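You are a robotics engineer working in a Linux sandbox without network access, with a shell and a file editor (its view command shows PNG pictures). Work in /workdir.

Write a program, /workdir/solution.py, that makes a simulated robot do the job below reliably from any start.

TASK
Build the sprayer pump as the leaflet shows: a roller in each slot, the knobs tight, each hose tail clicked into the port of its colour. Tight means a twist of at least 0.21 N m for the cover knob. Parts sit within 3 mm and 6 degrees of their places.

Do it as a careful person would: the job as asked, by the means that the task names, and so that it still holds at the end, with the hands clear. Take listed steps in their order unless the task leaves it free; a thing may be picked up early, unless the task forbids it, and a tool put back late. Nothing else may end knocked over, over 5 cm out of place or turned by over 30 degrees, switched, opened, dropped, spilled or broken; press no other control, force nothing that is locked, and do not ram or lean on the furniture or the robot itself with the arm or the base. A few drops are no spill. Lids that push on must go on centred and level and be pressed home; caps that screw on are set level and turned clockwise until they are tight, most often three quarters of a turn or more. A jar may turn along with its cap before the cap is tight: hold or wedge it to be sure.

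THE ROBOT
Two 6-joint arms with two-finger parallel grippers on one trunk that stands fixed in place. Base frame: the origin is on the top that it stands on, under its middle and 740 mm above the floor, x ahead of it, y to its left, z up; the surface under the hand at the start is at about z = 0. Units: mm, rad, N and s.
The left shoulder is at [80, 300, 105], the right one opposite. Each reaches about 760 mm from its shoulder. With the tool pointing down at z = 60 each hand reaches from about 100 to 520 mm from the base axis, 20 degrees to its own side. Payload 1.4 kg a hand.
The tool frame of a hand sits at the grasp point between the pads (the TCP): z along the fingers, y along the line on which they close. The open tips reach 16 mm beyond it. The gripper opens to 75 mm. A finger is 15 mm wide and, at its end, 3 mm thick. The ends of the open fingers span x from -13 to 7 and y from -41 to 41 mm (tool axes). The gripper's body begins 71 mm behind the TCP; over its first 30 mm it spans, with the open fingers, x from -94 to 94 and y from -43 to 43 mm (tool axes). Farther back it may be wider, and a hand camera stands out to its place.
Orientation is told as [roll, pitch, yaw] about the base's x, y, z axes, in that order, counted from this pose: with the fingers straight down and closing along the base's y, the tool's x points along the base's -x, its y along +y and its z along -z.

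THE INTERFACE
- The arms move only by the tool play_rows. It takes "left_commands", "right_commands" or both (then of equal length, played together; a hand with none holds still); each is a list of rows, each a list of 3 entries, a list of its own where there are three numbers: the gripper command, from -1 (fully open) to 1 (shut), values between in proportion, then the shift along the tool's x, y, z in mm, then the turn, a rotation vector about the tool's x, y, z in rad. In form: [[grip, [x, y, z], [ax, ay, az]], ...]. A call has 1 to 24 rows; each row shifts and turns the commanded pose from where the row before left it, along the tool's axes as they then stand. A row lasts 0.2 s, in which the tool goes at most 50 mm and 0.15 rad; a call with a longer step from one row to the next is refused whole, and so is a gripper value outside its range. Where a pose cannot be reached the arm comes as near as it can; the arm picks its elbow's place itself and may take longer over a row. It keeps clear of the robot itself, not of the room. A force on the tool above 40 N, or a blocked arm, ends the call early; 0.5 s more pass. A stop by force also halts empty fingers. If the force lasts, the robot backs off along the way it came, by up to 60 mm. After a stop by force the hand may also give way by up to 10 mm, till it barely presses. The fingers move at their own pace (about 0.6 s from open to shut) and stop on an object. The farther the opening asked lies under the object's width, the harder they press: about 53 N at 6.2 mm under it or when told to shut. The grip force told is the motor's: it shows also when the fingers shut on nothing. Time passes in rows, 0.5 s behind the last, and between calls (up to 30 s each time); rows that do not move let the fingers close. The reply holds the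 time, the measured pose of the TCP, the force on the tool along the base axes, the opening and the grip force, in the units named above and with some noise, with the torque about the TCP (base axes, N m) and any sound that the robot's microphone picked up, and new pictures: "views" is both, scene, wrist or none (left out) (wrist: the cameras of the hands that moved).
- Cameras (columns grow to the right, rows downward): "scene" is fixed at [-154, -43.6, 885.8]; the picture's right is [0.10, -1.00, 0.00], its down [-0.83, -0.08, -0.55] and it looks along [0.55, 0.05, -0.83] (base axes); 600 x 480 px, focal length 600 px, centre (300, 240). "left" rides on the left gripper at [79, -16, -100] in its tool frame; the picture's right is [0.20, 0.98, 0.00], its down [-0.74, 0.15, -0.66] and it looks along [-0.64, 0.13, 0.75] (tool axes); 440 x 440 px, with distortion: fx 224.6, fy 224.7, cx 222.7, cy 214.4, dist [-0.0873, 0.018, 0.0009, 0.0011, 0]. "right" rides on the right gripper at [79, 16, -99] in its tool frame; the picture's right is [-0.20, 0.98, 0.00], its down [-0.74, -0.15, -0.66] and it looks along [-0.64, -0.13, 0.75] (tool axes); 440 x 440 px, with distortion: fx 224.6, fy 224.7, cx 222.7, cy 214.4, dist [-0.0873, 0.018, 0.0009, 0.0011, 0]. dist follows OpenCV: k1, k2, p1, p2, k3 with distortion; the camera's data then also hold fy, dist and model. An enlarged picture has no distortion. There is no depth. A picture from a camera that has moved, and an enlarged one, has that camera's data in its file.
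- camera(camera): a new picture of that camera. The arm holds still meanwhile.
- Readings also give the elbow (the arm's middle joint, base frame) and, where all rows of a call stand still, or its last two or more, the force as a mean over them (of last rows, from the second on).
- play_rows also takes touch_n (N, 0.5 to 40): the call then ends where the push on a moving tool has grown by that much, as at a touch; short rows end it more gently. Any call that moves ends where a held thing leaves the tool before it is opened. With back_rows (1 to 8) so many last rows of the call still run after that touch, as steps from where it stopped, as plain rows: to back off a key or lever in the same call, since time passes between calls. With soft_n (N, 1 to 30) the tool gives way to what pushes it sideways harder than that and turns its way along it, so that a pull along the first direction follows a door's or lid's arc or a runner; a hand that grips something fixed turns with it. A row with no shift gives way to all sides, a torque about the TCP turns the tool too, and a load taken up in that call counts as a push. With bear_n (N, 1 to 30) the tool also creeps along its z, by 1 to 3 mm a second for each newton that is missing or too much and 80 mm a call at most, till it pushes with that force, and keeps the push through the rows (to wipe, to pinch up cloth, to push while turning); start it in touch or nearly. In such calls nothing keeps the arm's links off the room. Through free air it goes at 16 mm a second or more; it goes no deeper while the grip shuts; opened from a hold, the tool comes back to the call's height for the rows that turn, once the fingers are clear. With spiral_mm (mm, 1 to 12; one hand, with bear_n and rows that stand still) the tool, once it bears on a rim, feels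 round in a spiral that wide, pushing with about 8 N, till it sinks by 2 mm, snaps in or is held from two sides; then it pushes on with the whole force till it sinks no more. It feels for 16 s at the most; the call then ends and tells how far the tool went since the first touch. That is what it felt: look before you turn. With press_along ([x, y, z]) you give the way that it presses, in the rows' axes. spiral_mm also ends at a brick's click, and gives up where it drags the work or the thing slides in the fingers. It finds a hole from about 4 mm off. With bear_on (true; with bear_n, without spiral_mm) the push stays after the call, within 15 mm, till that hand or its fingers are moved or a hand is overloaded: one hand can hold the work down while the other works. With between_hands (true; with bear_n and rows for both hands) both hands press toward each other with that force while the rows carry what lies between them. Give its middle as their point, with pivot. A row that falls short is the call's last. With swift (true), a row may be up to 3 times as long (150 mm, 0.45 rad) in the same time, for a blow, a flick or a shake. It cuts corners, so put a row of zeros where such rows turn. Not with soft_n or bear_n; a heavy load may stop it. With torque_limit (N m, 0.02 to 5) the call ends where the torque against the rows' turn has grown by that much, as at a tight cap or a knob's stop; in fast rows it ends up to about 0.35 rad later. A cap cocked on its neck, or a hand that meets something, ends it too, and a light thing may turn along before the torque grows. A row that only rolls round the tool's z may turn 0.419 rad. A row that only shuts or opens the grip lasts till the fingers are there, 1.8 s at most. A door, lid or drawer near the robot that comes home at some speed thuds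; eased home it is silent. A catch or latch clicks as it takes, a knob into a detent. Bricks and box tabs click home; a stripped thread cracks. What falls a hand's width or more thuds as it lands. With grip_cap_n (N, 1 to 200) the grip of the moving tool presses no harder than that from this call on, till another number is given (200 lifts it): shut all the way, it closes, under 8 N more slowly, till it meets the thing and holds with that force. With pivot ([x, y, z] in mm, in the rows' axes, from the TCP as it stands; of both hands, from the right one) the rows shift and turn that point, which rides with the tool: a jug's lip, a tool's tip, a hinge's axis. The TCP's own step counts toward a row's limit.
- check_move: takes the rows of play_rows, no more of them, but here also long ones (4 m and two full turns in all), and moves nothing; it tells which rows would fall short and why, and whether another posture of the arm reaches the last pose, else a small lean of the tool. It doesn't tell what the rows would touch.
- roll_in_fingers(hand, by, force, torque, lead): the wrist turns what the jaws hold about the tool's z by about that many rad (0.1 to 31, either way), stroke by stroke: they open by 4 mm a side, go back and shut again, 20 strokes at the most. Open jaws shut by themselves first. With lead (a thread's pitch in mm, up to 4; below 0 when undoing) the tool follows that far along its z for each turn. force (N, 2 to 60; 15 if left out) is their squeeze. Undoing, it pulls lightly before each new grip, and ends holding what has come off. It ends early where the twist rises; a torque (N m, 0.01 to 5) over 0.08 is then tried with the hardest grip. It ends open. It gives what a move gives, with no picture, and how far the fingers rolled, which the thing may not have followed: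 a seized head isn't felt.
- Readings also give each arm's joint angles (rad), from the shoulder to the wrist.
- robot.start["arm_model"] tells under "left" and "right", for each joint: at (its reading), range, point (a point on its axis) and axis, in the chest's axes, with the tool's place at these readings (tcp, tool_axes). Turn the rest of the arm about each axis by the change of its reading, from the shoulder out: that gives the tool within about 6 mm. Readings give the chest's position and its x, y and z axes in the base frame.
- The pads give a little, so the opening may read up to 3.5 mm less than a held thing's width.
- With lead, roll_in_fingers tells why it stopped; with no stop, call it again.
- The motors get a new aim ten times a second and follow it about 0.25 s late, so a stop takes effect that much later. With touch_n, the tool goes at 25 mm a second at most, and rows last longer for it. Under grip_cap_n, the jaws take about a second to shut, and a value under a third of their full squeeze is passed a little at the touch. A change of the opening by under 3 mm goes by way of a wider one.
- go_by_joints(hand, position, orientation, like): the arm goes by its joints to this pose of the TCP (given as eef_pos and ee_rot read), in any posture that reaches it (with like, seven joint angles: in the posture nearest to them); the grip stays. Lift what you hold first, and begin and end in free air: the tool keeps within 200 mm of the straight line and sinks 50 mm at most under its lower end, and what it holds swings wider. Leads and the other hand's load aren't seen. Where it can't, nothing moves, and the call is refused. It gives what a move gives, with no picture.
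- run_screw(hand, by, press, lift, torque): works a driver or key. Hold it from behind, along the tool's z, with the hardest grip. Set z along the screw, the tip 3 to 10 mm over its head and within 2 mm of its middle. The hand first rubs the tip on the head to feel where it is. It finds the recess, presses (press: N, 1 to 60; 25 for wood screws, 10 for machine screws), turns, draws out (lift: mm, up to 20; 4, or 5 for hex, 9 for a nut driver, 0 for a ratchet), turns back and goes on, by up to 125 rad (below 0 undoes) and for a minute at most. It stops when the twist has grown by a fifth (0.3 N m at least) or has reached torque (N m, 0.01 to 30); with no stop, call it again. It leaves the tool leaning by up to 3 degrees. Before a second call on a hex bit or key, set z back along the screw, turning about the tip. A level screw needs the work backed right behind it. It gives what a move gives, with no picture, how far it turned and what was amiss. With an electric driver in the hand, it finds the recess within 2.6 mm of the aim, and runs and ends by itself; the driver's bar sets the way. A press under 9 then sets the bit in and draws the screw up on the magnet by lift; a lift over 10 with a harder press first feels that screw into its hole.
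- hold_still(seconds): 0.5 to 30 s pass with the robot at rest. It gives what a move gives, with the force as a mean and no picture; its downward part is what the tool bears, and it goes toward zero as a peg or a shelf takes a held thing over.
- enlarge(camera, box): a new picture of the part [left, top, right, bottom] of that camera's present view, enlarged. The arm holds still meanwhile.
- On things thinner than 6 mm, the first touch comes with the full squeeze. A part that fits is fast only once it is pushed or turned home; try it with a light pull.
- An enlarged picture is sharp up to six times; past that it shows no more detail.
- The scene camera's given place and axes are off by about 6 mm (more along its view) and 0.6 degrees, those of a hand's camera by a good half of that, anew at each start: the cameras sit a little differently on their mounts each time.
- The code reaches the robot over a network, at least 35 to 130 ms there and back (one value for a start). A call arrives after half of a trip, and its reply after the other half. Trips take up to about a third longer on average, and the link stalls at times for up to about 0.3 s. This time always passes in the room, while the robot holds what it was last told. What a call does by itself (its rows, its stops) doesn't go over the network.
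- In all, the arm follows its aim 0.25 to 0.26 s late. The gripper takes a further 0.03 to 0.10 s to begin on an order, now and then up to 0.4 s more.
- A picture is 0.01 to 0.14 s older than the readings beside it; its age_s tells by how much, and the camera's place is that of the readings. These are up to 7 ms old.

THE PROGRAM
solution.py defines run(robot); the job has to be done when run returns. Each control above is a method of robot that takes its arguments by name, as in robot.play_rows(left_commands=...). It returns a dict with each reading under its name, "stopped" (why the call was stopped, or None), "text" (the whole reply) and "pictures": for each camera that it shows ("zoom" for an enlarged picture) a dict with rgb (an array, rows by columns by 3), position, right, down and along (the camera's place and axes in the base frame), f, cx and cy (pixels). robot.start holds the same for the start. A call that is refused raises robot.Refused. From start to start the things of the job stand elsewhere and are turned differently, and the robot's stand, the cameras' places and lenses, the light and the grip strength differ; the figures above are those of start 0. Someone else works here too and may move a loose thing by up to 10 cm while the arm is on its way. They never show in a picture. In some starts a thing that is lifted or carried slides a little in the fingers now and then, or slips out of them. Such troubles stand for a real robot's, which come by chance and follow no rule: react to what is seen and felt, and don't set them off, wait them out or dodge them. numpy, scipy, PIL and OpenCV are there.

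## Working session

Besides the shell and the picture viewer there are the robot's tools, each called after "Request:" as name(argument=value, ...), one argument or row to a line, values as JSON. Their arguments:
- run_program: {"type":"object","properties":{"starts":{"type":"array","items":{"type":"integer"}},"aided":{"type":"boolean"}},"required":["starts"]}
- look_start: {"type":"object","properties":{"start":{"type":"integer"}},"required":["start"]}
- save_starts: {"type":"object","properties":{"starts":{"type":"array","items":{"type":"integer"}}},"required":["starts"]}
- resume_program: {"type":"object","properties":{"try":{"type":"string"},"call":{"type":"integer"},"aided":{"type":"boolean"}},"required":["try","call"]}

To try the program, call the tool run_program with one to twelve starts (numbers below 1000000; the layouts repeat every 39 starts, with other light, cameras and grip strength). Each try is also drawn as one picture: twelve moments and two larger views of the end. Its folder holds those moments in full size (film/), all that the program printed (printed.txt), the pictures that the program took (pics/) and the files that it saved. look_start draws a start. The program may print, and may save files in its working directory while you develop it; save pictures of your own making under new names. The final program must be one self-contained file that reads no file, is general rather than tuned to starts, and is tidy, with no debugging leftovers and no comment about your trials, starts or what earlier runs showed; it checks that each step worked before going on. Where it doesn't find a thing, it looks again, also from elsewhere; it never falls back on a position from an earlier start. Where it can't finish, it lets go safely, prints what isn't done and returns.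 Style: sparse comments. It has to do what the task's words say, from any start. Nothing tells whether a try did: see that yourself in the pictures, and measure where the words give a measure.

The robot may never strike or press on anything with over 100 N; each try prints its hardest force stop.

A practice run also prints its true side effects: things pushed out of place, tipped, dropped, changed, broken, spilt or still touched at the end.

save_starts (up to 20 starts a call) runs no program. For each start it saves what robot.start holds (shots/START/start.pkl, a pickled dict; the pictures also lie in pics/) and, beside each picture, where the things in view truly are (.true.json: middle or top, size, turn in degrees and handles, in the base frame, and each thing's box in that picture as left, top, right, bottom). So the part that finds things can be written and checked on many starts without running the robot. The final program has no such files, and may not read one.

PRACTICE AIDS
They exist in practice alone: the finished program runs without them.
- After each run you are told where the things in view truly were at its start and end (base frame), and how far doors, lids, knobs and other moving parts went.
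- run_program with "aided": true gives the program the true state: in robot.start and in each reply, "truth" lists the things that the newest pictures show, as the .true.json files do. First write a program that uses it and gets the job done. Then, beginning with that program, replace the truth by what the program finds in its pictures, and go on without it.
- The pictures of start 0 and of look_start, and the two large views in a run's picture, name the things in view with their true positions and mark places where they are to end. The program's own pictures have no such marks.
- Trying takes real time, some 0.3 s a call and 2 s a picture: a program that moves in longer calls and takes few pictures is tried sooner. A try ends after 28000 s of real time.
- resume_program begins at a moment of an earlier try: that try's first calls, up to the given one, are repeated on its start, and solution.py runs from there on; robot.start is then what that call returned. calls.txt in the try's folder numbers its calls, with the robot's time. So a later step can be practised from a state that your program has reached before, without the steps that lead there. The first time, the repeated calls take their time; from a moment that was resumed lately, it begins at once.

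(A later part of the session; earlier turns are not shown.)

```bash
cd /workdir && sed -n 1,420p src/e_job.py
```

```text
# ---------------------------------------------------------------- parts

# Each part's frame sits in the middle of its top. shapes: its outline standing, held and fitted;
# top: its height on the board; seated: in the pump; depth: how far down the fingertips reach;
# period: its symmetry; bulk: enclosing cylinders (radius, low, high); patch: its (hue, size, z)
# from afar; edges: how many outline points prove it.
Part = namedtuple('Part', 'name count shapes top seated width depth period bulk patch edges')
Shapes = namedtuple('Shapes', 'standing held fitted')
ROTOR = Part('rotor', 1, Shapes(rotor_shape, rotor_shape, seated_rotor_shape), 106, 116.5, 16, 30, PI / 3,
             ((33, -82, -51), (8.5, -92, 0)), ('dark', 18, -66), 70)
ROLLER = Part('roller', 6, Shapes(roller_shape, whole_roller_shape, seated_roller_shape), 45, 65.6, 16, 9, 0,
              ((8.5, -31, 0),), ('pale', 6, -9), 25)
COVER = Part('cover', 1, Shapes(cover_shape, cover_shape, seated_cover_shape), 51, 91.2, 46, 11, 2 * PI,
             ((53, -25, -15), (23.5, -15, 0)), ('blue', 15, -13), 110)
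BEARING = Part('bearing', 1, Shapes(bearing_shape, bearing_shape, seated_bearing_shape), 34, 96.2, 32, 9, 0,
               ((16.5, -20, 0),), ('ungreen', 9, -2), 65)
KNOB = Part('knob', 3, Shapes(knob_shape, knob_shape, knob_shape), 38, 100.3, 31, 9, PI / 3,
            ((16.5, -24, 0),), ('dark', 9, -6), 50)
TAILS = {hue: Part(f'{hue} hose tail', 1,
                   Shapes(*(partial(shape, hue=hue) for shape in (tail_shape, whole_tail_shape, seated_tail_shape))),
                   72, 98.2, 16.5, 27, PI / 3, ((14.5, -42, -32), (9, -58, 0)), (hue, 9, -27), 45) for hue in PORTS}
PARTS = (ROTOR, ROLLER, COVER, BEARING, KNOB, *TAILS.values())
HOUSING = [(0, 0, 48, 0, RIM), *((x, y, 4.5, 0, STUD) for x, y, _ in STUDS),
           *((x, y, 10, 0, RIM) for x, y, _ in STUDS), *((x, y, 15.5, 0, PORT) for x, y, _ in PORTS.values())]
TIP = 16.0
PROBES = ((0, 0), (0, 0), (-1.6, 0), (1.6, 0), (0, 1.6), (0, -1.6), (-2.8, 1), (-2.8, -1), (2.8, 1), (2.8, -1))


class Thing:
    def __init__(self, part, pose):
        self.part, self.pose, self.home = part, pose, pose

    @property
    def place(self):
        return self.pose[:3, 3]

    @property
    def length(self):
        return -min(low for _, low, _ in self.part.bulk)

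    @property
    def posts(self):
        centres = [moved(self.pose, UP * (low + high) / 2) for _, low, high in self.part.bulk]
        return [(x, y, radius, z - (high - low) / 2, z + (high - low) / 2)
                for (x, y, z), (radius, low, high) in zip(centres, self.part.bulk)]


def grasp_of(part, yaw, tilt):
    """The tool's pose in the part's frame."""
    return hand_pose(-part.depth * UP, yaw, tilt) @ frame(-TIP * UP)


def clearance(tool, width, posts):
    corners = np.array(hand_hulls(width)[:4])
    shares = np.linspace(0, 1, 8)[:, None, None, None]
    rims = np.concatenate([corners, (corners + corners[:, [2, 3, 0, 1, 6, 7, 4, 5]]) / 2], 1)
    fingers = shares * rims[:, [0, 1, 2, 3, 8, 9]] + (1 - shares) * rims[:, [4, 5, 6, 7, 12, 13]]
    body = np.stack(np.meshgrid(np.linspace(-94, 94, 15), np.linspace(-43, 43, 7), -68), -1)
    points, posts = moved(tool, np.r_[fingers.reshape(-1, 1, 3), body.reshape(-1, 1, 3)]), np.array(posts)
    return np.maximum(norm(points[..., :2] - posts[:, :2], axis=2) - posts[:, 2], points[..., 2] - posts[:, 4]).min()


def seek(view, part, place, radius, yaws=None):
    """The best fit of an upright part near a place."""
    yaws = np.arange(0, part.period + 1e-6, .2) if yaws is None else yaws
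    finds = [find for find in view.search(part.shapes.standing, upright(place), radius, yaws)[:2] if find[0] > .22]
    fits = [fit([(view, part.shapes.standing)], pose, (5, 3, .02, .15), reach=3) for _, pose in finds]
    return max(fits, key=lambda found: found.count, default=Fit(upright(place), 0, 0))


def proven(found, part):
    return found.share > .62 and found.count >= part.edges


# ---------------------------------------------------------------- the job

def park(arm):
    """Lifts the idle hand and swings it to its own side."""
    foot, bearing = arm.points[0] * (1, 1, 0), arm.bearing(arm.tool[:3, 3])
    arm.sweep(*(arm.eased(hand_pose(foot + 200 * heading(yaw) + 260 * UP, yaw, 0))
                for yaw in (bearing, .35 * np.sign(foot[1]))))


class Job:
    def __init__(self, robot):
        self.robot, self.arm = robot, Arm(robot, 'left')
        self.loose, self.fitted = [], []
        self.held, self.hold, self.grasp, self.pump = None, np.eye(4), np.eye(4), np.eye(4)

    def lookout(self, bearing, radius=290, height=200):
        arm = self.arm
        foot = moved(arm.base, arm.points[0]) * (1, 1, 0)
        return arm.eased(hand_pose(foot + radius * heading(bearing) + height * UP, bearing, 0))

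    def sighting(self, view, finds):
        fits = [fit([(view, empty_pump_shape)], pose, (10, 10, .06, .1), reach=7)
                for _, pose in sorted(finds, key=lambda find: -find[0])[:2]]
        best = max(fits, key=lambda found: found.count, default=None)
        if best and best.share > .62 and best.count > 130:
            pump = fit([(view, empty_pump_shape)], best.pose, (10, 10, .1, .1), reach=1.5).pose
            return [(self.arm.motors, self.arm.side, inv(pump) @ view.camera)]
        return []

    def find_pump(self):
        arm = self.arm
        for radius in (290, 220):
            for bearing in np.array([-.6, -.2, -1., .2, -1.4]):
                arm.sweep(self.lookout(bearing, radius))
                view = arm.look()
                for place in view.blobs('blue', 35, 40)[:3]:
                    finds = view.search(empty_pump_shape, upright(place * (1, 1, 0)), 60, np.arange(48) * PI / 24)
                    sightings = self.sighting(view, finds)
                    if sightings:
                        return arm.calibrate(sightings)
        raise Failure('the pump housing was not found')

    def calibrate(self):
        """Looks at the pump from all round, and at the fingertips, to learn the arm's errors."""
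        arm, sightings, fingers = self.arm, [], []
        bearing = arm.bearing(MID)
        for turn, tilt, back, side, height in (
                (0, .2, 20, 0, 185), (0, .3, 0, -20, 150), (-.6, .15, 10, 50, 150), (-1.3, .1, 0, 0, 160),
                (-.7, .3, -30, -50, 170), (0, 0, 90, -70, 150), (0, .1, 70, 70, 135), (0, .4, -30, 90, 190),
                (.6, .3, -20, 50, 165), (1.3, .1, 0, 0, 150), (.6, .1, 20, -50, 140), (0, 0, 40, 0, 125)):
            place = -back * heading(bearing + turn) + side * heading(bearing + PI / 2) + height * UP
            arm.sweep(arm.eased(hand_pose(place, bearing + turn, tilt)))
            view = arm.look(45 * UP, 125)
            sightings += self.sighting(view, view.search(empty_pump_shape, np.eye(4), 24, (-.1, 0, .1)))
            if sightings:
                arm.calibrate(sightings)
            if abs(turn) > .5 and side <= 0:
                fingers += [self.finger_sight(width) for width in (20, 75)]
        if len(sightings) < 6:
            raise Failure('the pump housing was not seen well enough')
        self.find_fingers(fingers)
        arm.calibrate(sightings)

    def finger_sight(self, width):
        arm = self.arm
        arm.open_to(width)
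        view = arm.look(arm.tool[:3, 3], 52)
        view.camera, view.free[5:-5, 5:-5] = arm.mount, 1
        return view, partial(finger_shape, width=arm.width)

    def find_fingers(self, sights):
        starts = [view.search(shape, np.eye(4), 9)[0][1] for view, shape in sights]
        best = max((fit(sights, np.eye(4), (4, 4, .005, .005), start, 2) for start in starts), key=lambda found: found.count)
        if best.share > .4:
            self.arm.mount = inv(best.pose) @ self.arm.mount

    def missing(self, part):
        return part.count - sum(thing.part is part for thing in self.loose + self.fitted)

    def spot(self, view):
        """Takes note of the parts in a view that are not yet known."""
        def free(place, room):
            on_pump = abs(place[0]) < 110 and abs(place[1]) < 50
            return not on_pump and norm(place) < 450 and all(norm((place - thing.place)[:2]) > room for thing in self.loose)

        for part in PARTS:
            hue, size, z = part.patch
            for place in [place for place in view.blobs(hue, size, part.top + z) if free(place, 15)][:part.count + 5]:
                if self.missing(part):
                    found = seek(view, part, place - z * UP, 1.4 * size + 4)
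                    if proven(found, part) and free(found.pose[:3, 3], 15):
                        self.loose.append(Thing(part, upright((*found.pose[:2, 3], part.top), yaw_of(found.pose))))

    def survey(self):
        arm = self.arm
        for radius, turns in ((290, (.45, 0, -.4, -.75, .8)), (350, (.65, .25, -.2, -.6)), (220, (-.7, -.2, .3, .8))):
            for turn in turns:
                if any(map(self.missing, PARTS)):
                    self.travel(self.lookout(arm.bearing(MID) + turn, radius))
                    self.spot(arm.look(moved(arm.tool @ arm.mount, (0, -42, 100)), 54))

    def posts(self, but=None):
        return HOUSING + [post for thing in self.loose + self.fitted if thing is not but for post in thing.posts]

    def screens(self, but=None):
        return [post for thing in self.loose + self.fitted if thing is not but for post in thing.posts]

    def overhead(self, pose):
        """The pose, raised if need be so that hand and load pass over everything on the board."""
        low = moved(self.hold, -self.held.length * UP) if self.held else TIP * UP
        rise = max(post[4] for post in self.posts(self.held)) + 22 - moved(pose, low)[2]
        return self.arm.eased(raised(pose, max(rise, 0)))

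    def travel(self, target):
        arm = self.arm
        tops = [(self.overhead(pose), pose) for pose in (arm.tool, target)]
        if not arm.sweep(*(top for top, pose in tops if top[2, 3] > pose[2, 3] + 3), target):
            raise Failure('the arm was stopped on its way')

    def holds(self, thing, pose, rise, tilt, gap):
        """The (cost, yaw, swing) of each way to stand at a part's pose and above it."""
        arm, posts, options = self.arm, self.posts(thing), []
        for yaw in np.arange(48) * PI / 24:
            tool = pose @ grasp_of(thing.part, yaw, tilt)
            swing = wrap(yaw_of(pose) + yaw - arm.bearing(pose[:3, 3]))
            room = min(clearance(tool, thing.part.width + more, posts) for more in (0, gap)) if abs(swing) < 2.1 else 0
            if room > 1 and arm.can_reach(raised(tool, rise)) and arm.can_reach(tool):
                options.append((abs(swing) + max(0, 6 - room), yaw, swing))
        return options

    def plan(self, thing, seat, low, high):
        """Chooses a grasp, and the seat turned to suit it, that the arm reaches at both ends."""
        period, plans = thing.part.period, []
        for tilt in np.arange(0, .6, .06):
            starts = self.holds(thing, thing.pose, 22, tilt, 22)
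            ends = self.holds(thing, raised(seat, low), high - low, tilt, 8) if starts else []
            plans += [(6 * tilt + start_cost + end_cost, tilt, start, end) for start_cost, start, _ in starts
                      for end_cost, end, _ in ends if not period or abs(wrap(end - start, period)) < .01]
            if plans and min(plans)[0] < 6 * tilt + .8:
                break
        if not plans:
            raise Failure('there is no way to hold it')
        _, tilt, start, end = min(plans)
        return grasp_of(thing.part, start, tilt), seat @ upright(MID, end - start)

    def plan_strokes(self, knob, seat):
        """Chooses a grasp, the seat turned to where a stroke begins, and the stroke's angle."""
        plans = []
        for tilt in np.arange(.06, .5, .06):
            starts = self.holds(knob, knob.pose, 22, tilt, 22)
            swings = np.sort([swing for _, _, swing in self.holds(knob, seat, 14, tilt, 16)])
            run = max(np.split(swings, np.flatnonzero(np.diff(swings) > .2) + 1), key=len)
            if starts and len(run) > 4:
                angle = min(np.ptp(run), PI)
                plans.append((4 * tilt - angle, tilt, min(starts)[1], run.mean() + angle / 2, angle))
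            if plans and min(plans)[0] < 4 * tilt + .24 - PI:
                break
        if not plans:
            raise Failure('there is no way to turn it')
        _, tilt, yaw, first, angle = min(plans)
        return grasp_of(KNOB, yaw, tilt), upright(seat[:3, 3], self.arm.bearing(seat[:3, 3]) + first - yaw), angle

    def gaze(self, thing, margin=8):
        radius = max(radius for radius, _, _ in thing.part.bulk)
        return self.arm.look(moved(thing.pose, -.5 * thing.length * UP), .5 * thing.length + radius + margin, self.screens(thing))

    def locate(self, thing, radius):
        turns = np.array([0, -.1, .1] if thing.part.period else [0])
        found = seek(self.gaze(thing), thing.part, thing.place, radius, yaw_of(thing.pose) + turns)
        if not proven(found, thing.part):
            self.loose.remove(thing)
            raise Failure('it is no longer where it was')
        thing.pose = thing.home = upright(found.pose[:3, 3], yaw_of(found.pose))

    def pick(self, thing, grasp):
        arm, part = self.arm, thing.part
        arm.grip = 1 - min(75, part.width + 22) / 37.5
        self.travel(arm.eased(raised(thing.pose @ grasp, part.depth + 40)))
        self.locate(thing, 14)
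        for height in (part.depth + 8, 0):
            arm.slide(arm.eased(raised(thing.pose @ grasp, height)))
            arm.settle(TIP * UP, 1.2)
            self.locate(thing, 4)
        if norm((inv(grasp) @ inv(thing.pose) @ arm.tool)[:3, 3]) > 2:
            arm.slide(thing.pose @ grasp)
            arm.settle(TIP * UP, 1.2)
        self.loose.remove(thing)
        arm.clasp(part.width)
        self.held, self.hold, self.grasp = thing, inv(arm.tool) @ thing.pose, grasp
        arm.slide(raised(arm.tool, 22), pace=8)
        self.check_hold(strictly=True)

    def find_hold(self):
        """Looks how the part lies in the fingers, searching wider if it has slid. True if it is seen."""
        thing, tool = self.held, self.arm.tool
        thing.pose, shape = tool @ self.hold, thing.part.shapes.held
        view, pinch = self.gaze(thing, 12), tool @ frame((TIP - 4) * UP)
        found = fit([(view, shape)], thing.pose, (1.5, 1.5, .02, .05))
        if found.share < .75:
            leaning = [pinch @ frame(MID, (0, lean, 0)) @ inv(pinch) @ thing.pose for lean in (0, -.15, .15, -.3, .3)]
            finds = [find for pose in leaning for drop in range(0, thing.part.depth + 4, 6)
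                     for find in view.search(shape, raised(pose, -drop), 7)]
            fits = [fit([(view, shape)], pose, (4, 4, .08, .1)) for _, pose in sorted(finds, key=lambda find: -find[0])[:4]]
            found = max([found] + [other for other in fits if other.share > max(.65, found.share + .1)],
                        key=lambda other: other.count)
        if found.share > .5:
            thing.pose, self.hold = found.pose, inv(self.arm.tool) @ found.pose
        return found.share > .5

    def check_hold(self, strictly=False):
        if not self.find_hold() and strictly:
            raise Failure('it is not seen in the fingers')
        depth = -moved(inv(self.hold), TIP * UP)[2]
        if depth < max(4.5, self.held.part.depth - 10) or lean_of(self.grasp @ self.hold) > .1:
            raise Failure('it has slid in the fingers')

    def check_pump(self):
        if self.held:
            self.held.pose = self.arm.tool @ self.hold
        cover = next((thing for thing in self.fitted if thing.part is COVER), None)
        view = self.arm.look(50 * UP, 120, self.screens(cover) + (self.held.posts if self.held else []))
        found = fit([(view, closed_pump_shape if cover else pump_shape)], self.pump, (3, 2, .01, .02), reach=4)
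        if found.share > .55 and found.count > 50:
            self.pump = found.pose
        elif found.share < .3:
            raise Failure('the pump is not seen where it was')

    def check_rotor(self):
        rotor = self.fitted[0]
        screens = [post for thing in self.loose + [self.held] for post in thing.posts]
        view = self.arm.look(moved(self.pump, AXLE + RIM * UP), 48, screens)
        seat = self.pump @ upright(AXLE + ROTOR.seated * UP, yaw_of(rotor.pose))
        found = fit([(view, seated_rotor_shape)], seat, (.7, .4, .003, .06), reach=3)
        if found.share > .5 and found.count > 30:
            pose = inv(self.pump) @ found.pose
            rotor.pose = upright((*pose[:2, 3], ROTOR.seated), yaw_of(pose))

    def sits(self, thing):
        """Looks whether a part is in its seat, from other sides too if need be."""
        arm, part, seat = self.arm, thing.part, self.pump @ thing.pose
        shaft = [(*moved(self.pump, AXLE)[:2], 9, RIM, ROTOR.seated)] if part in (ROLLER, BEARING) else []
        for swing in (None, 1, -1, 0):
            if swing is not None:
                yaw = arm.bearing(seat[:3, 3]) + swing
                self.travel(self.overhead(hand_pose(seat[:3, 3] + 30 * heading(yaw), yaw, 0)))
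            view = arm.look(moved(seat, min(0, part.patch[2] + 9) * UP), 2 * part.patch[1] + 24, shaft)
            if len(view.outline(part.shapes.fitted, seat)) > 24:
                merit, pose = view.search(part.shapes.fitted, seat, 6, np.arange(-3, 4) * .15 * (part.period > 0))[0]
                if merit > .35 and norm((pose - seat)[:3, 3]) < 3.5:
                    return True
        return False

    def bring(self, thing, grasp, seat, high):
        """Picks a part up and holds it `high` over its seat."""
        arm = self.arm
        self.pick(thing, grasp)
        self.travel(self.overhead(raised(self.pump @ seat, high + 10) @ inv(self.hold)))
        self.check_hold()
        arm.slide(arm.eased(raised(self.pump @ seat, high + 10) @ inv(self.hold)))
        arm.settle(self.foot, 2.5)
        arm.slide(raised(self.pump @ seat, high) @ inv(self.hold), pace=5)
        self.check_hold()
        self.check_pump()

    def fetch(self, part, seat, low, high):
        """Brings the nearest such part over its seat, which comes back turned to suit the grasp."""
        thing = self.nearest(part)
        grasp, seat = self.plan(thing, seat, low, high)
        self.bring(thing, grasp, seat, high)
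        return seat

    @property
    def foot(self):
        return moved(self.hold, -self.held.length * UP)

    def lower(self, seat, until, gate=-9, force=8):
        """Brings the held part down the seat's axis till it is `until` above it, or lands. Gives its height."""
        arm, foot = self.arm, self.foot
        home = self.pump @ seat @ inv(self.hold)
        end = moved(home, foot)
        aimed = moved(arm.true_chain(arm.goal)[0], foot)[2] - end[2]
        frictions, last, stalls, waits = [2.5, 2.5], np.inf, 0, 0
        while True:
            off, push = moved(arm.tool, foot) - end, arm.force[2] - np.clip(np.median(frictions), 0, 7)
            if gate + 1 < off[2] < gate + 5 and norm(off[:2]) > .7 and waits < 5:
                waits += 1
            else:
                if off[2] > last - .7:
                    stalls += 1
                else:
                    stalls, last = 0, off[2]
                    frictions.append(arm.force[2])
                if off[2] < until or stalls > (2 if off[2] < 1.5 else 3) + 4 * (push < force / 2):
                    return off[2]
                aimed -= min(np.clip((force - push) / 3.5, -1, 2.5), off[2] - until + 1)
            arm.correct(.6 * arm.miss(foot) * (1, 1, 0), foot)
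            arm.play([arm.solve(raised(home, aimed))])

    def insert(self, seat, until, gate, enough, force=8):
        """Lowers the held part through a gate. Where it lands higher than `enough`, looks again and tries close by."""
        arm = self.arm
        for ahead, aside in PROBES:
            sight = moved(arm.tool, self.foot) - moved(arm.tool, arm.mount[:3, 3])
            bearing = np.arctan2(sight[1], sight[0])
            aim = frame(ahead * heading(bearing) + aside * heading(bearing + PI / 2)) @ seat
            height = self.lower(aim, until, gate, force)
            if height < enough:
                return aim
            arm.slide(raised(self.pump @ seat, max(height, gate) + 12) @ inv(self.hold), pace=5)
            arm.slide(raised(self.pump @ seat, max(height, gate) + 9) @ inv(self.hold))
            self.check_hold()
            self.check_pump()
        raise Failure('it would not go in')

    def let_go(self):
        arm, part = self.arm, self.held.part
        arm.open_to(part.width + 8)
        self.held = None
        arm.slide(arm.eased(raised(arm.tool, part.depth + 10)), pace=6)

    def release(self, seat):
        thing = self.held
        self.let_go()
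        thing.pose = seat
        self.fitted.append(thing)
        if not self.sits(thing):
            self.fitted.pop()
            raise Failure('it is not in its place')

    def distance(self, pose):
        return norm((pose[:3, 3] - moved(self.arm.base, self.arm.points[0]))[:2])

    def nearest(self, part):
        things = [thing for thing in self.loose if thing.part is part]
        if not things:
            raise Failure('it was not found')
        return min(things, key=lambda thing: self.distance(thing.pose))

    def fit_rotor(self):
        seat = self.fetch(ROTOR, upright(AXLE + ROTOR.seated * UP), 0, 44)
        self.insert(frame(-.4 * AXLE) @ seat, 22, 31.6, 25)
        self.check_hold()
        self.check_pump()
        self.insert(seat, -2, 10, 2.5)
        self.release(seat)
```

```bash
cd /workdir && sed -n 420,570p src/e_job.py; cat src/a_geom.py src/c_vision.py
```

```text
    def slot(self, index):
        return upright(moved(self.fitted[0].pose, 23.7 * heading(index * PI / 3)) * (1, 1, 0) + ROLLER.seated * UP)

    def fit_roller(self):
        empty = [index for index in range(6)
                 if all(norm(thing.place - self.slot(index)[:3, 3]) > 10 for thing in self.fitted)]
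        index = min(empty, key=lambda index: self.distance(self.slot(index)))
        seat = self.fetch(ROLLER, self.slot(index), 11.5, 44)
        self.check_rotor()
        seat[:3, 3] = self.slot(index)[:3, 3]
        self.insert(seat, 12.5, 30.5, 20)
        self.release(seat)

    def fit_cover(self):
        seat = self.fetch(COVER, upright(AXLE + COVER.seated * UP), 0, 62)
        self.insert(seat, 31, 50, 34)
        self.check_hold()
        self.check_pump()
        self.insert(seat, -2, 18.7, 2)
        self.release(seat)

    def fit_bearing(self):
        seat = self.fetch(BEARING, upright(AXLE + BEARING.seated * UP), 5.5, 54)
        self.insert(seat, 27, 42, 30)
        self.check_hold()
        self.check_pump()
        self.insert(seat, 6, 15, 9)
        self.release(seat)

    def twist(self, angle, **options):
        """Turns the hand about the held part's vertical."""
        arm, start = self.arm, self.arm.true_chain(self.arm.goal)[0]
        axis, path = frame(moved(start, self.foot)), [arm.goal]
        for turn in np.linspace(0, angle, int(abs(angle) / .135) + 2)[1:]:
            path.append(arm.solve(axis @ upright(MID, turn) @ inv(axis) @ start, path[-1]))
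        return arm.play(path[1:], **options)

    def regrip(self, seat, grasp):
        """Lets go of the knob, turns the hand back and takes it again. Gives its height over the seat."""
        arm, knob = self.arm, self.held
        knob.pose = arm.tool @ self.hold
        arm.open_to(KNOB.width + 16)
        self.twist(wrap(yaw_of(seat @ grasp @ inv(arm.true_chain(arm.goal)[0])) - PI / 2) + PI / 2)
        stud = moved(self.pump, seat[:3, 3])
        found = seek(self.gaze(knob), KNOB, np.r_[stud[:2], knob.place[2]], 4)
        if found.share < .5 or norm(found.pose[:2, 3] - stud[:2]) > 5:
            raise Failure('it is not on its stud')
        place = np.r_[(found.pose[:2, 3] + stud[:2]) / 2, found.pose[2, 3]]
        self.hold = inv(grasp)
        arm.slide(upright(place, yaw_of(seat)) @ grasp)
        arm.settle(self.foot, 1.8, 3)
        arm.clasp(KNOB.width)
        return place[2] - stud[2]

    def tighten(self, idle, steps):
        """Turns on by small steps. True once the twist is about twice what is asked."""
        for _ in range(steps):
            self.twist(-.06)
            if self.arm.read('torque')[2] > idle + .45:
                return True
        return False

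    def fit_knob(self, stud):
        arm, knob = self.arm, self.nearest(KNOB)
        grasp, seat, angle = self.plan_strokes(knob, upright(stud + KNOB.seated * UP))
        self.bring(knob, grasp, seat, 22)
        self.insert(seat, -2, 8.7, 10)
        idles = [.1]
        for _ in range(int(9 * 2 * PI / angle)):
            free = self.twist(-angle, torque_limit=.25)
            if free:
                idles.append(arm.read('torque')[2])
            height = self.regrip(seat, grasp)
            if not free and self.tighten(np.median(idles), min(14, int(angle / .06))):
                if height > 4:
                    raise Failure('it is tight before it is down')
                return self.release(seat)
            if not free:
                self.regrip(seat, grasp)
        raise Failure('it would not come tight')

    def fit_tail(self, hue):
        arm = self.arm
        seat = self.fetch(TAILS[hue], upright(PORTS[hue] + TAILS[hue].seated * UP), 0, 34)
        arm.sound = ''
        aim = self.insert(seat, -1.5, 16.5, 6)
        for force in (15, 22):
            if 'snap' not in arm.sound:
                self.lower(aim, -5, force=force)
        if 'snap' not in arm.sound:
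            raise Failure('it did not click in')
        self.release(seat)

    def put_back(self):
        arm, home = self.arm, self.held.home
        if norm((moved(arm.tool, self.foot) - home[:3, 3])[:2]) > 20:
            arm.slide(raised(arm.tool, 25), pace=5)
            self.travel(arm.eased(raised(home, 30) @ inv(self.hold)))
            self.find_hold()
        arm.slide(raised(home, max(0, (arm.tool @ self.hold - home)[2, 3])) @ inv(self.hold), pace=5)
        self.lower(inv(self.pump) @ home, 0, 10)
        self.let_go()

    def free_hand(self):
        """Puts back what the hand carries, opens it and lifts it."""
        arm = self.arm
        if self.held and arm.least > 0:
            try:
                return self.put_back()
            except Failure as trouble:
                print(f'putting back: {trouble}')
        self.held = None
        arm.open_to(min(75, arm.width + 12))
        arm.slide(arm.eased(raised(arm.tool, 40)), pace=8)

    def attempt(self, name, step):
        for _ in range(6):
            try:
                return step()
            except Failure as trouble:
                print(f'{name}: {trouble}')
                self.free_hand()
                self.survey()
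        raise Failure(f'gave up on the {name}')

    def steps(self):
        return [('rotor', self.fit_rotor),
                *((f'roller {n + 1}', self.fit_roller) for n in range(6)),
                ('cover', self.fit_cover), ('bearing', self.fit_bearing),
                *((f'knob {n + 1}', partial(self.fit_knob, stud)) for n, stud in enumerate(STUDS)),
                *((f'{hue} hose tail', partial(self.fit_tail, hue)) for hue in PORTS)]


def run(robot):
    job = Job(robot)
    steps = job.steps()
    try:
        park(Arm(robot, 'right'))
        job.find_pump()
        job.calibrate()
        job.survey()
        while steps:
            job.attempt(*steps[0])
            steps.pop(0)
    except Failure as trouble:
        print(f'Stopped: {trouble}')
    with suppress(Failure):
        job.travel(job.lookout(job.arm.bearing(MID) + .5))
    print('Not done: ' + ', '.join(name for name, _ in steps) if steps else 'The pump is built.')
"""Builds the sprayer pump with the left arm, guided by its hand camera.

All poses are 4x4 matrices in the pump's frame: z up, x from the green port to
the red one, y from the bore towards the yellow post. Lengths are in mm.
"""
from collections import namedtuple
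from contextlib import suppress
from functools import partial

import cv2
import numpy as np
from numpy.linalg import inv, norm
from scipy.optimize import least_squares
from scipy.spatial.transform import Rotation

PI = np.pi
UP = np.array([0.0, 0.0, 1.0])
DOWNWARD = np.diag([-1.0, 1.0, -1.0])


class Failure(Exception):
    pass


# ---------------------------------------------------------------- geometry

def rot(vector):
    return cv2.Rodrigues(np.array(vector, float))[0]


def frame(place=(0, 0, 0), turn=(0, 0, 0)):
    pose = np.eye(4)
    pose[:3, :3] = turn if np.ndim(turn) == 2 else rot(turn)
    pose[:3, 3] = place
    return pose


def upright(place, yaw=0.0):
    return frame(place, UP * yaw)


def raised(pose, height):
    return frame(UP * height) @ pose


def moved(pose, points):
    return np.asarray(points, float) @ pose[:3, :3].T + pose[:3, 3]


def turn_of(pose):
    return Rotation.from_matrix(pose[:3, :3]).as_rotvec()


def twist_of(pose):
    return np.r_[pose[:3, 3], turn_of(pose)]


def yaw_of(pose):
    return np.arctan2(pose[1, 0], pose[0, 0])


def lean_of(pose):
    return np.arccos(np.clip(pose[2, 2], -1, 1))


def wrap(angle, period=2 * PI):
    return (angle + period / 2) % period - period / 2


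def heading(angle):
    return np.stack([np.cos(angle), np.sin(angle), 0 * angle], -1)


def hand_pose(place, yaw, tilt):
    """Fingers down, leaning forward by `tilt`, with the camera trailing."""
    return frame(place, rot(UP * yaw) @ rot([0, -tilt, 0]) @ DOWNWARD)


def distance_to_post(points, eye, post):
    """How near the sight lines from `points` pass an upright cylinder's axis."""
    x, y, _, low, high = post
    rays, start = eye - points, points[:, :2] - (x, y)
    rise = np.maximum(rays[:, 2], 1e-6)
    first, last = np.maximum((low - points[:, 2]) / rise, 0), (high - points[:, 2]) / rise
    nearest = -(start * rays[:, :2]).sum(1) / ((rays[:, :2] ** 2).sum(1) + 1e-9)
    gap = norm(start + rays[:, :2] * np.clip(nearest, first, last)[:, None], axis=1)
    return np.where(last > first, gap, np.inf)


# ---------------------------------------------------------------- vision

def sample(image, pixels):
    pixels = (pixels - .5).astype(np.float32)
    return cv2.remap(image, pixels[..., 0], pixels[..., 1], cv2.INTER_LINEAR, borderMode=cv2.BORDER_REPLICATE)


class View:
    """An undistorted picture, its camera's pose, and what blocks the sight."""

    def __init__(self, picture, camera, hulls=(), posts=()):
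        self.camera, self.posts = camera, list(posts)
        self.focal, self.centre = picture['f'], np.array([picture['cx'], picture['cy']])
        self.rgb = cv2.GaussianBlur(picture['rgb'].astype(np.float32), (0, 0), .8)
        blocked = np.ones(self.rgb.shape[:2], np.uint8)
        blocked[1:-1, 1:-1] = 0
        for hull in hulls:
            cv2.fillConvexPoly(blocked, cv2.convexHull(self.project(hull).astype(np.int32)), 1)
        self.free = 1 - cv2.dilate(blocked, np.ones((7, 7), np.uint8)).astype(np.float32)

    def project(self, points):
        local = moved(inv(self.camera), points)
        return local[..., :2] / np.maximum(local[..., 2:], 1) * self.focal + self.centre

    def scale(self, pose):
        return self.focal / max(moved(inv(self.camera), pose[:3, 3])[2], 1)

    def outline(self, shape, pose):
        outline = Outline(moved(inv(pose), self.camera[:3, 3]))
        shape(outline)
        rows = outline.rows
        for post in self.posts:
            rows = rows[distance_to_post(moved(pose, rows[:, :3]), self.camera[:3, 3], post) > post[2]]
        return rows

    def match(self, shape, pose, reach):
        """Seeks each visible outline point's edge within `reach` pixels across it."""
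        rows = self.outline(shape, pose)
        if len(rows):
            rows = rows[sample(self.free, self.project(moved(pose, rows[:, :3]))[None])[0] > .5]
        if not len(rows):
            return np.zeros((0, 3)), np.zeros((0, 2)), np.zeros((0, 2)), 0
        points = rows[:, :3]
        pixels, ahead, outside = (self.project(moved(pose, points + .1 * step))
                                  for step in (0, rows[:, 3:6], rows[:, 6:9]))
        normals = (ahead - pixels)[:, ::-1] * (1, -1)
        normals *= (np.sign((normals * (outside - pixels)).sum(1)) / (norm(normals, axis=1) + 1e-12))[:, None]
        offsets = np.arange(-reach - 3, reach + 3.01, .5)
        profile = sample(self.rgb, pixels[:, None] + normals[:, None] * offsets[:, None])
        slope = norm(profile[:, 6:-4] - profile[:, 4:-6], axis=2)
        tint = (np.log(profile + 8) * rows[:, None, 9:12]).sum(2)
        contrast = np.where(rows[:, 9:12].any(1)[:, None], tint[:, :-10] - tint[:, 10:], slope / 10) / rows[:, 12:]
        offsets, mid = offsets[6:-6], slope[:, 1:-1]
        peak = (mid >= slope[:, :-2]) & (mid > slope[:, 2:]) & (contrast[:, 1:-1] > 1)
        merit = peak * np.minimum(contrast[:, 1:-1], 3) * np.sqrt(mid) * np.exp(-(offsets / reach) ** 2)
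        best, found = merit.argmax(1), merit.max(1) > 0
        a, b, c = (slope[np.arange(len(best)), best + k] for k in range(3))
        shift = offsets[best] + .25 * np.clip((a - c) / np.minimum(a - 2 * b + c, -1e-6), -1, 1)
        return points[found], (pixels + normals * shift[:, None])[found], normals[found], len(points)

    def search(self, shape, pose, radius, yaws=(0,)):
        """Slides and turns the shape in its own plane; gives (merit, pose), best first."""
        step = max(2.5 / self.scale(pose), radius / 16)
        steps = np.arange(-(radius // step), radius // step + 1) * step
        grid = np.stack(np.meshgrid(steps, steps, [0.0]), -1).reshape(-1, 3)
        tints = np.log(cv2.GaussianBlur(self.rgb, (0, 0), .4 * step * self.scale(pose)) + 8)
        results = []
        for yaw in yaws:
            turned = pose @ upright(MID, yaw)
            rows = self.outline(shape, turned)
            rows = rows[::1 + len(rows) // 120]
            if len(rows) < 8:
                continue
            shifts = (grid @ pose[:3, :3].T)[:, None]
            inner, outer = (self.project(moved(turned, rows[:, :3] + s * step * rows[:, 6:9]) + shifts) for s in (-1, 1))
            change = sample(tints, inner) - sample(tints, outer)
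            contrast = np.where(rows[:, 9:12].any(1), (change * rows[:, 9:12]).sum(2), norm(change, axis=2) / 2)
            free = sample(self.free, (inner + outer) / 2)
            merit = (np.clip(contrast / (2 * rows[:, 12]), -.3, 1) * free).sum(1) / np.maximum(free.sum(1), .6 * len(rows))
            results.append((merit.max(), frame(shifts[merit.argmax(), 0]) @ turned))
        return sorted(results, key=lambda result: -result[0])

    def on_level(self, pixel, height):
        ray = self.camera[:3, :3] @ np.r_[(pixel - self.centre) / self.focal, 1]
        return self.camera[:3, 3] + ray * (height - self.camera[2, 3]) / min(ray[2], -.05)

    def blobs(self, hue, size, height):
        """Places at a height where a patch of that hue and size stands out, clearest first."""
        small, free = (cv2.resize(image, None, fx=.25, fy=.25, interpolation=cv2.INTER_AREA) for image in (self.rgb, self.free))
        tint = np.log(small + 8) @ np.float32(HUES[hue])
        sigma = size * self.scale(frame(self.on_level(np.array(self.free.shape) / 2, height))) / 4
        inner, outer = (cv2.GaussianBlur(tint * free, (0, 0), s) / (cv2.GaussianBlur(free, (0, 0), s) + 1e-3)
                        for s in (sigma, 2 * sigma))
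        strength = (inner - outer) * free
        peaks = np.argwhere((strength == cv2.dilate(strength, np.ones((5, 5)))) & (strength > .02))
        return [self.on_level(4 * peak[::-1] + 2, height) for peak in sorted(peaks, key=lambda p: -strength[tuple(p)])]


Fit = namedtuple('Fit', 'pose share count')


def fit(sights, prior, spread, start=None, reach=2.5):
    """Refines a pose on (view, shape) pairs. `spread` is the prior's (xy, z, lean, yaw)."""
    pose = prior if start is None else start
    stiffness = np.array(spread, float)[[0, 0, 1, 2, 2, 3]] ** -2.0
    for fraction in (1, .7, .45, .25, 0, 0):
        spans = [max(3, round(fraction * reach * view.scale(pose))) for view, _ in sights]
        matches = [view.match(shape, pose, span) for (view, shape), span in zip(sights, spans)]
        for _ in range(3):
            normal, pull, count = np.diag(stiffness), stiffness * twist_of(inv(prior) @ pose), 0
            for (view, _), (points, pixels, normals, _), span in zip(sights, matches, spans):
                seen = inv(view.camera) @ pose
                local, now = moved(seen, points), view.project(moved(pose, points))
                miss = ((now - pixels) * normals).sum(1)
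                push = np.c_[view.focal * normals, -((now - view.centre) * normals).sum(1)] / local[:, 2:] @ seen[:3, :3]
                slopes = np.c_[push, np.cross(points, push)]
                weights = 1 / (1 + (miss / (.3 * span)) ** 2) ** 2 * min(1, (3 / span) ** 2)
                normal += slopes.T @ (slopes * weights[:, None])
                pull += slopes.T @ (weights * miss)
                count += (np.abs(miss) < 1).sum()
            step = -np.linalg.solve(normal, pull)
            pose = pose @ frame(step[:3], step[3:])
    return Fit(pose, count / max(1, sum(match[3] for match in matches)), count)
```

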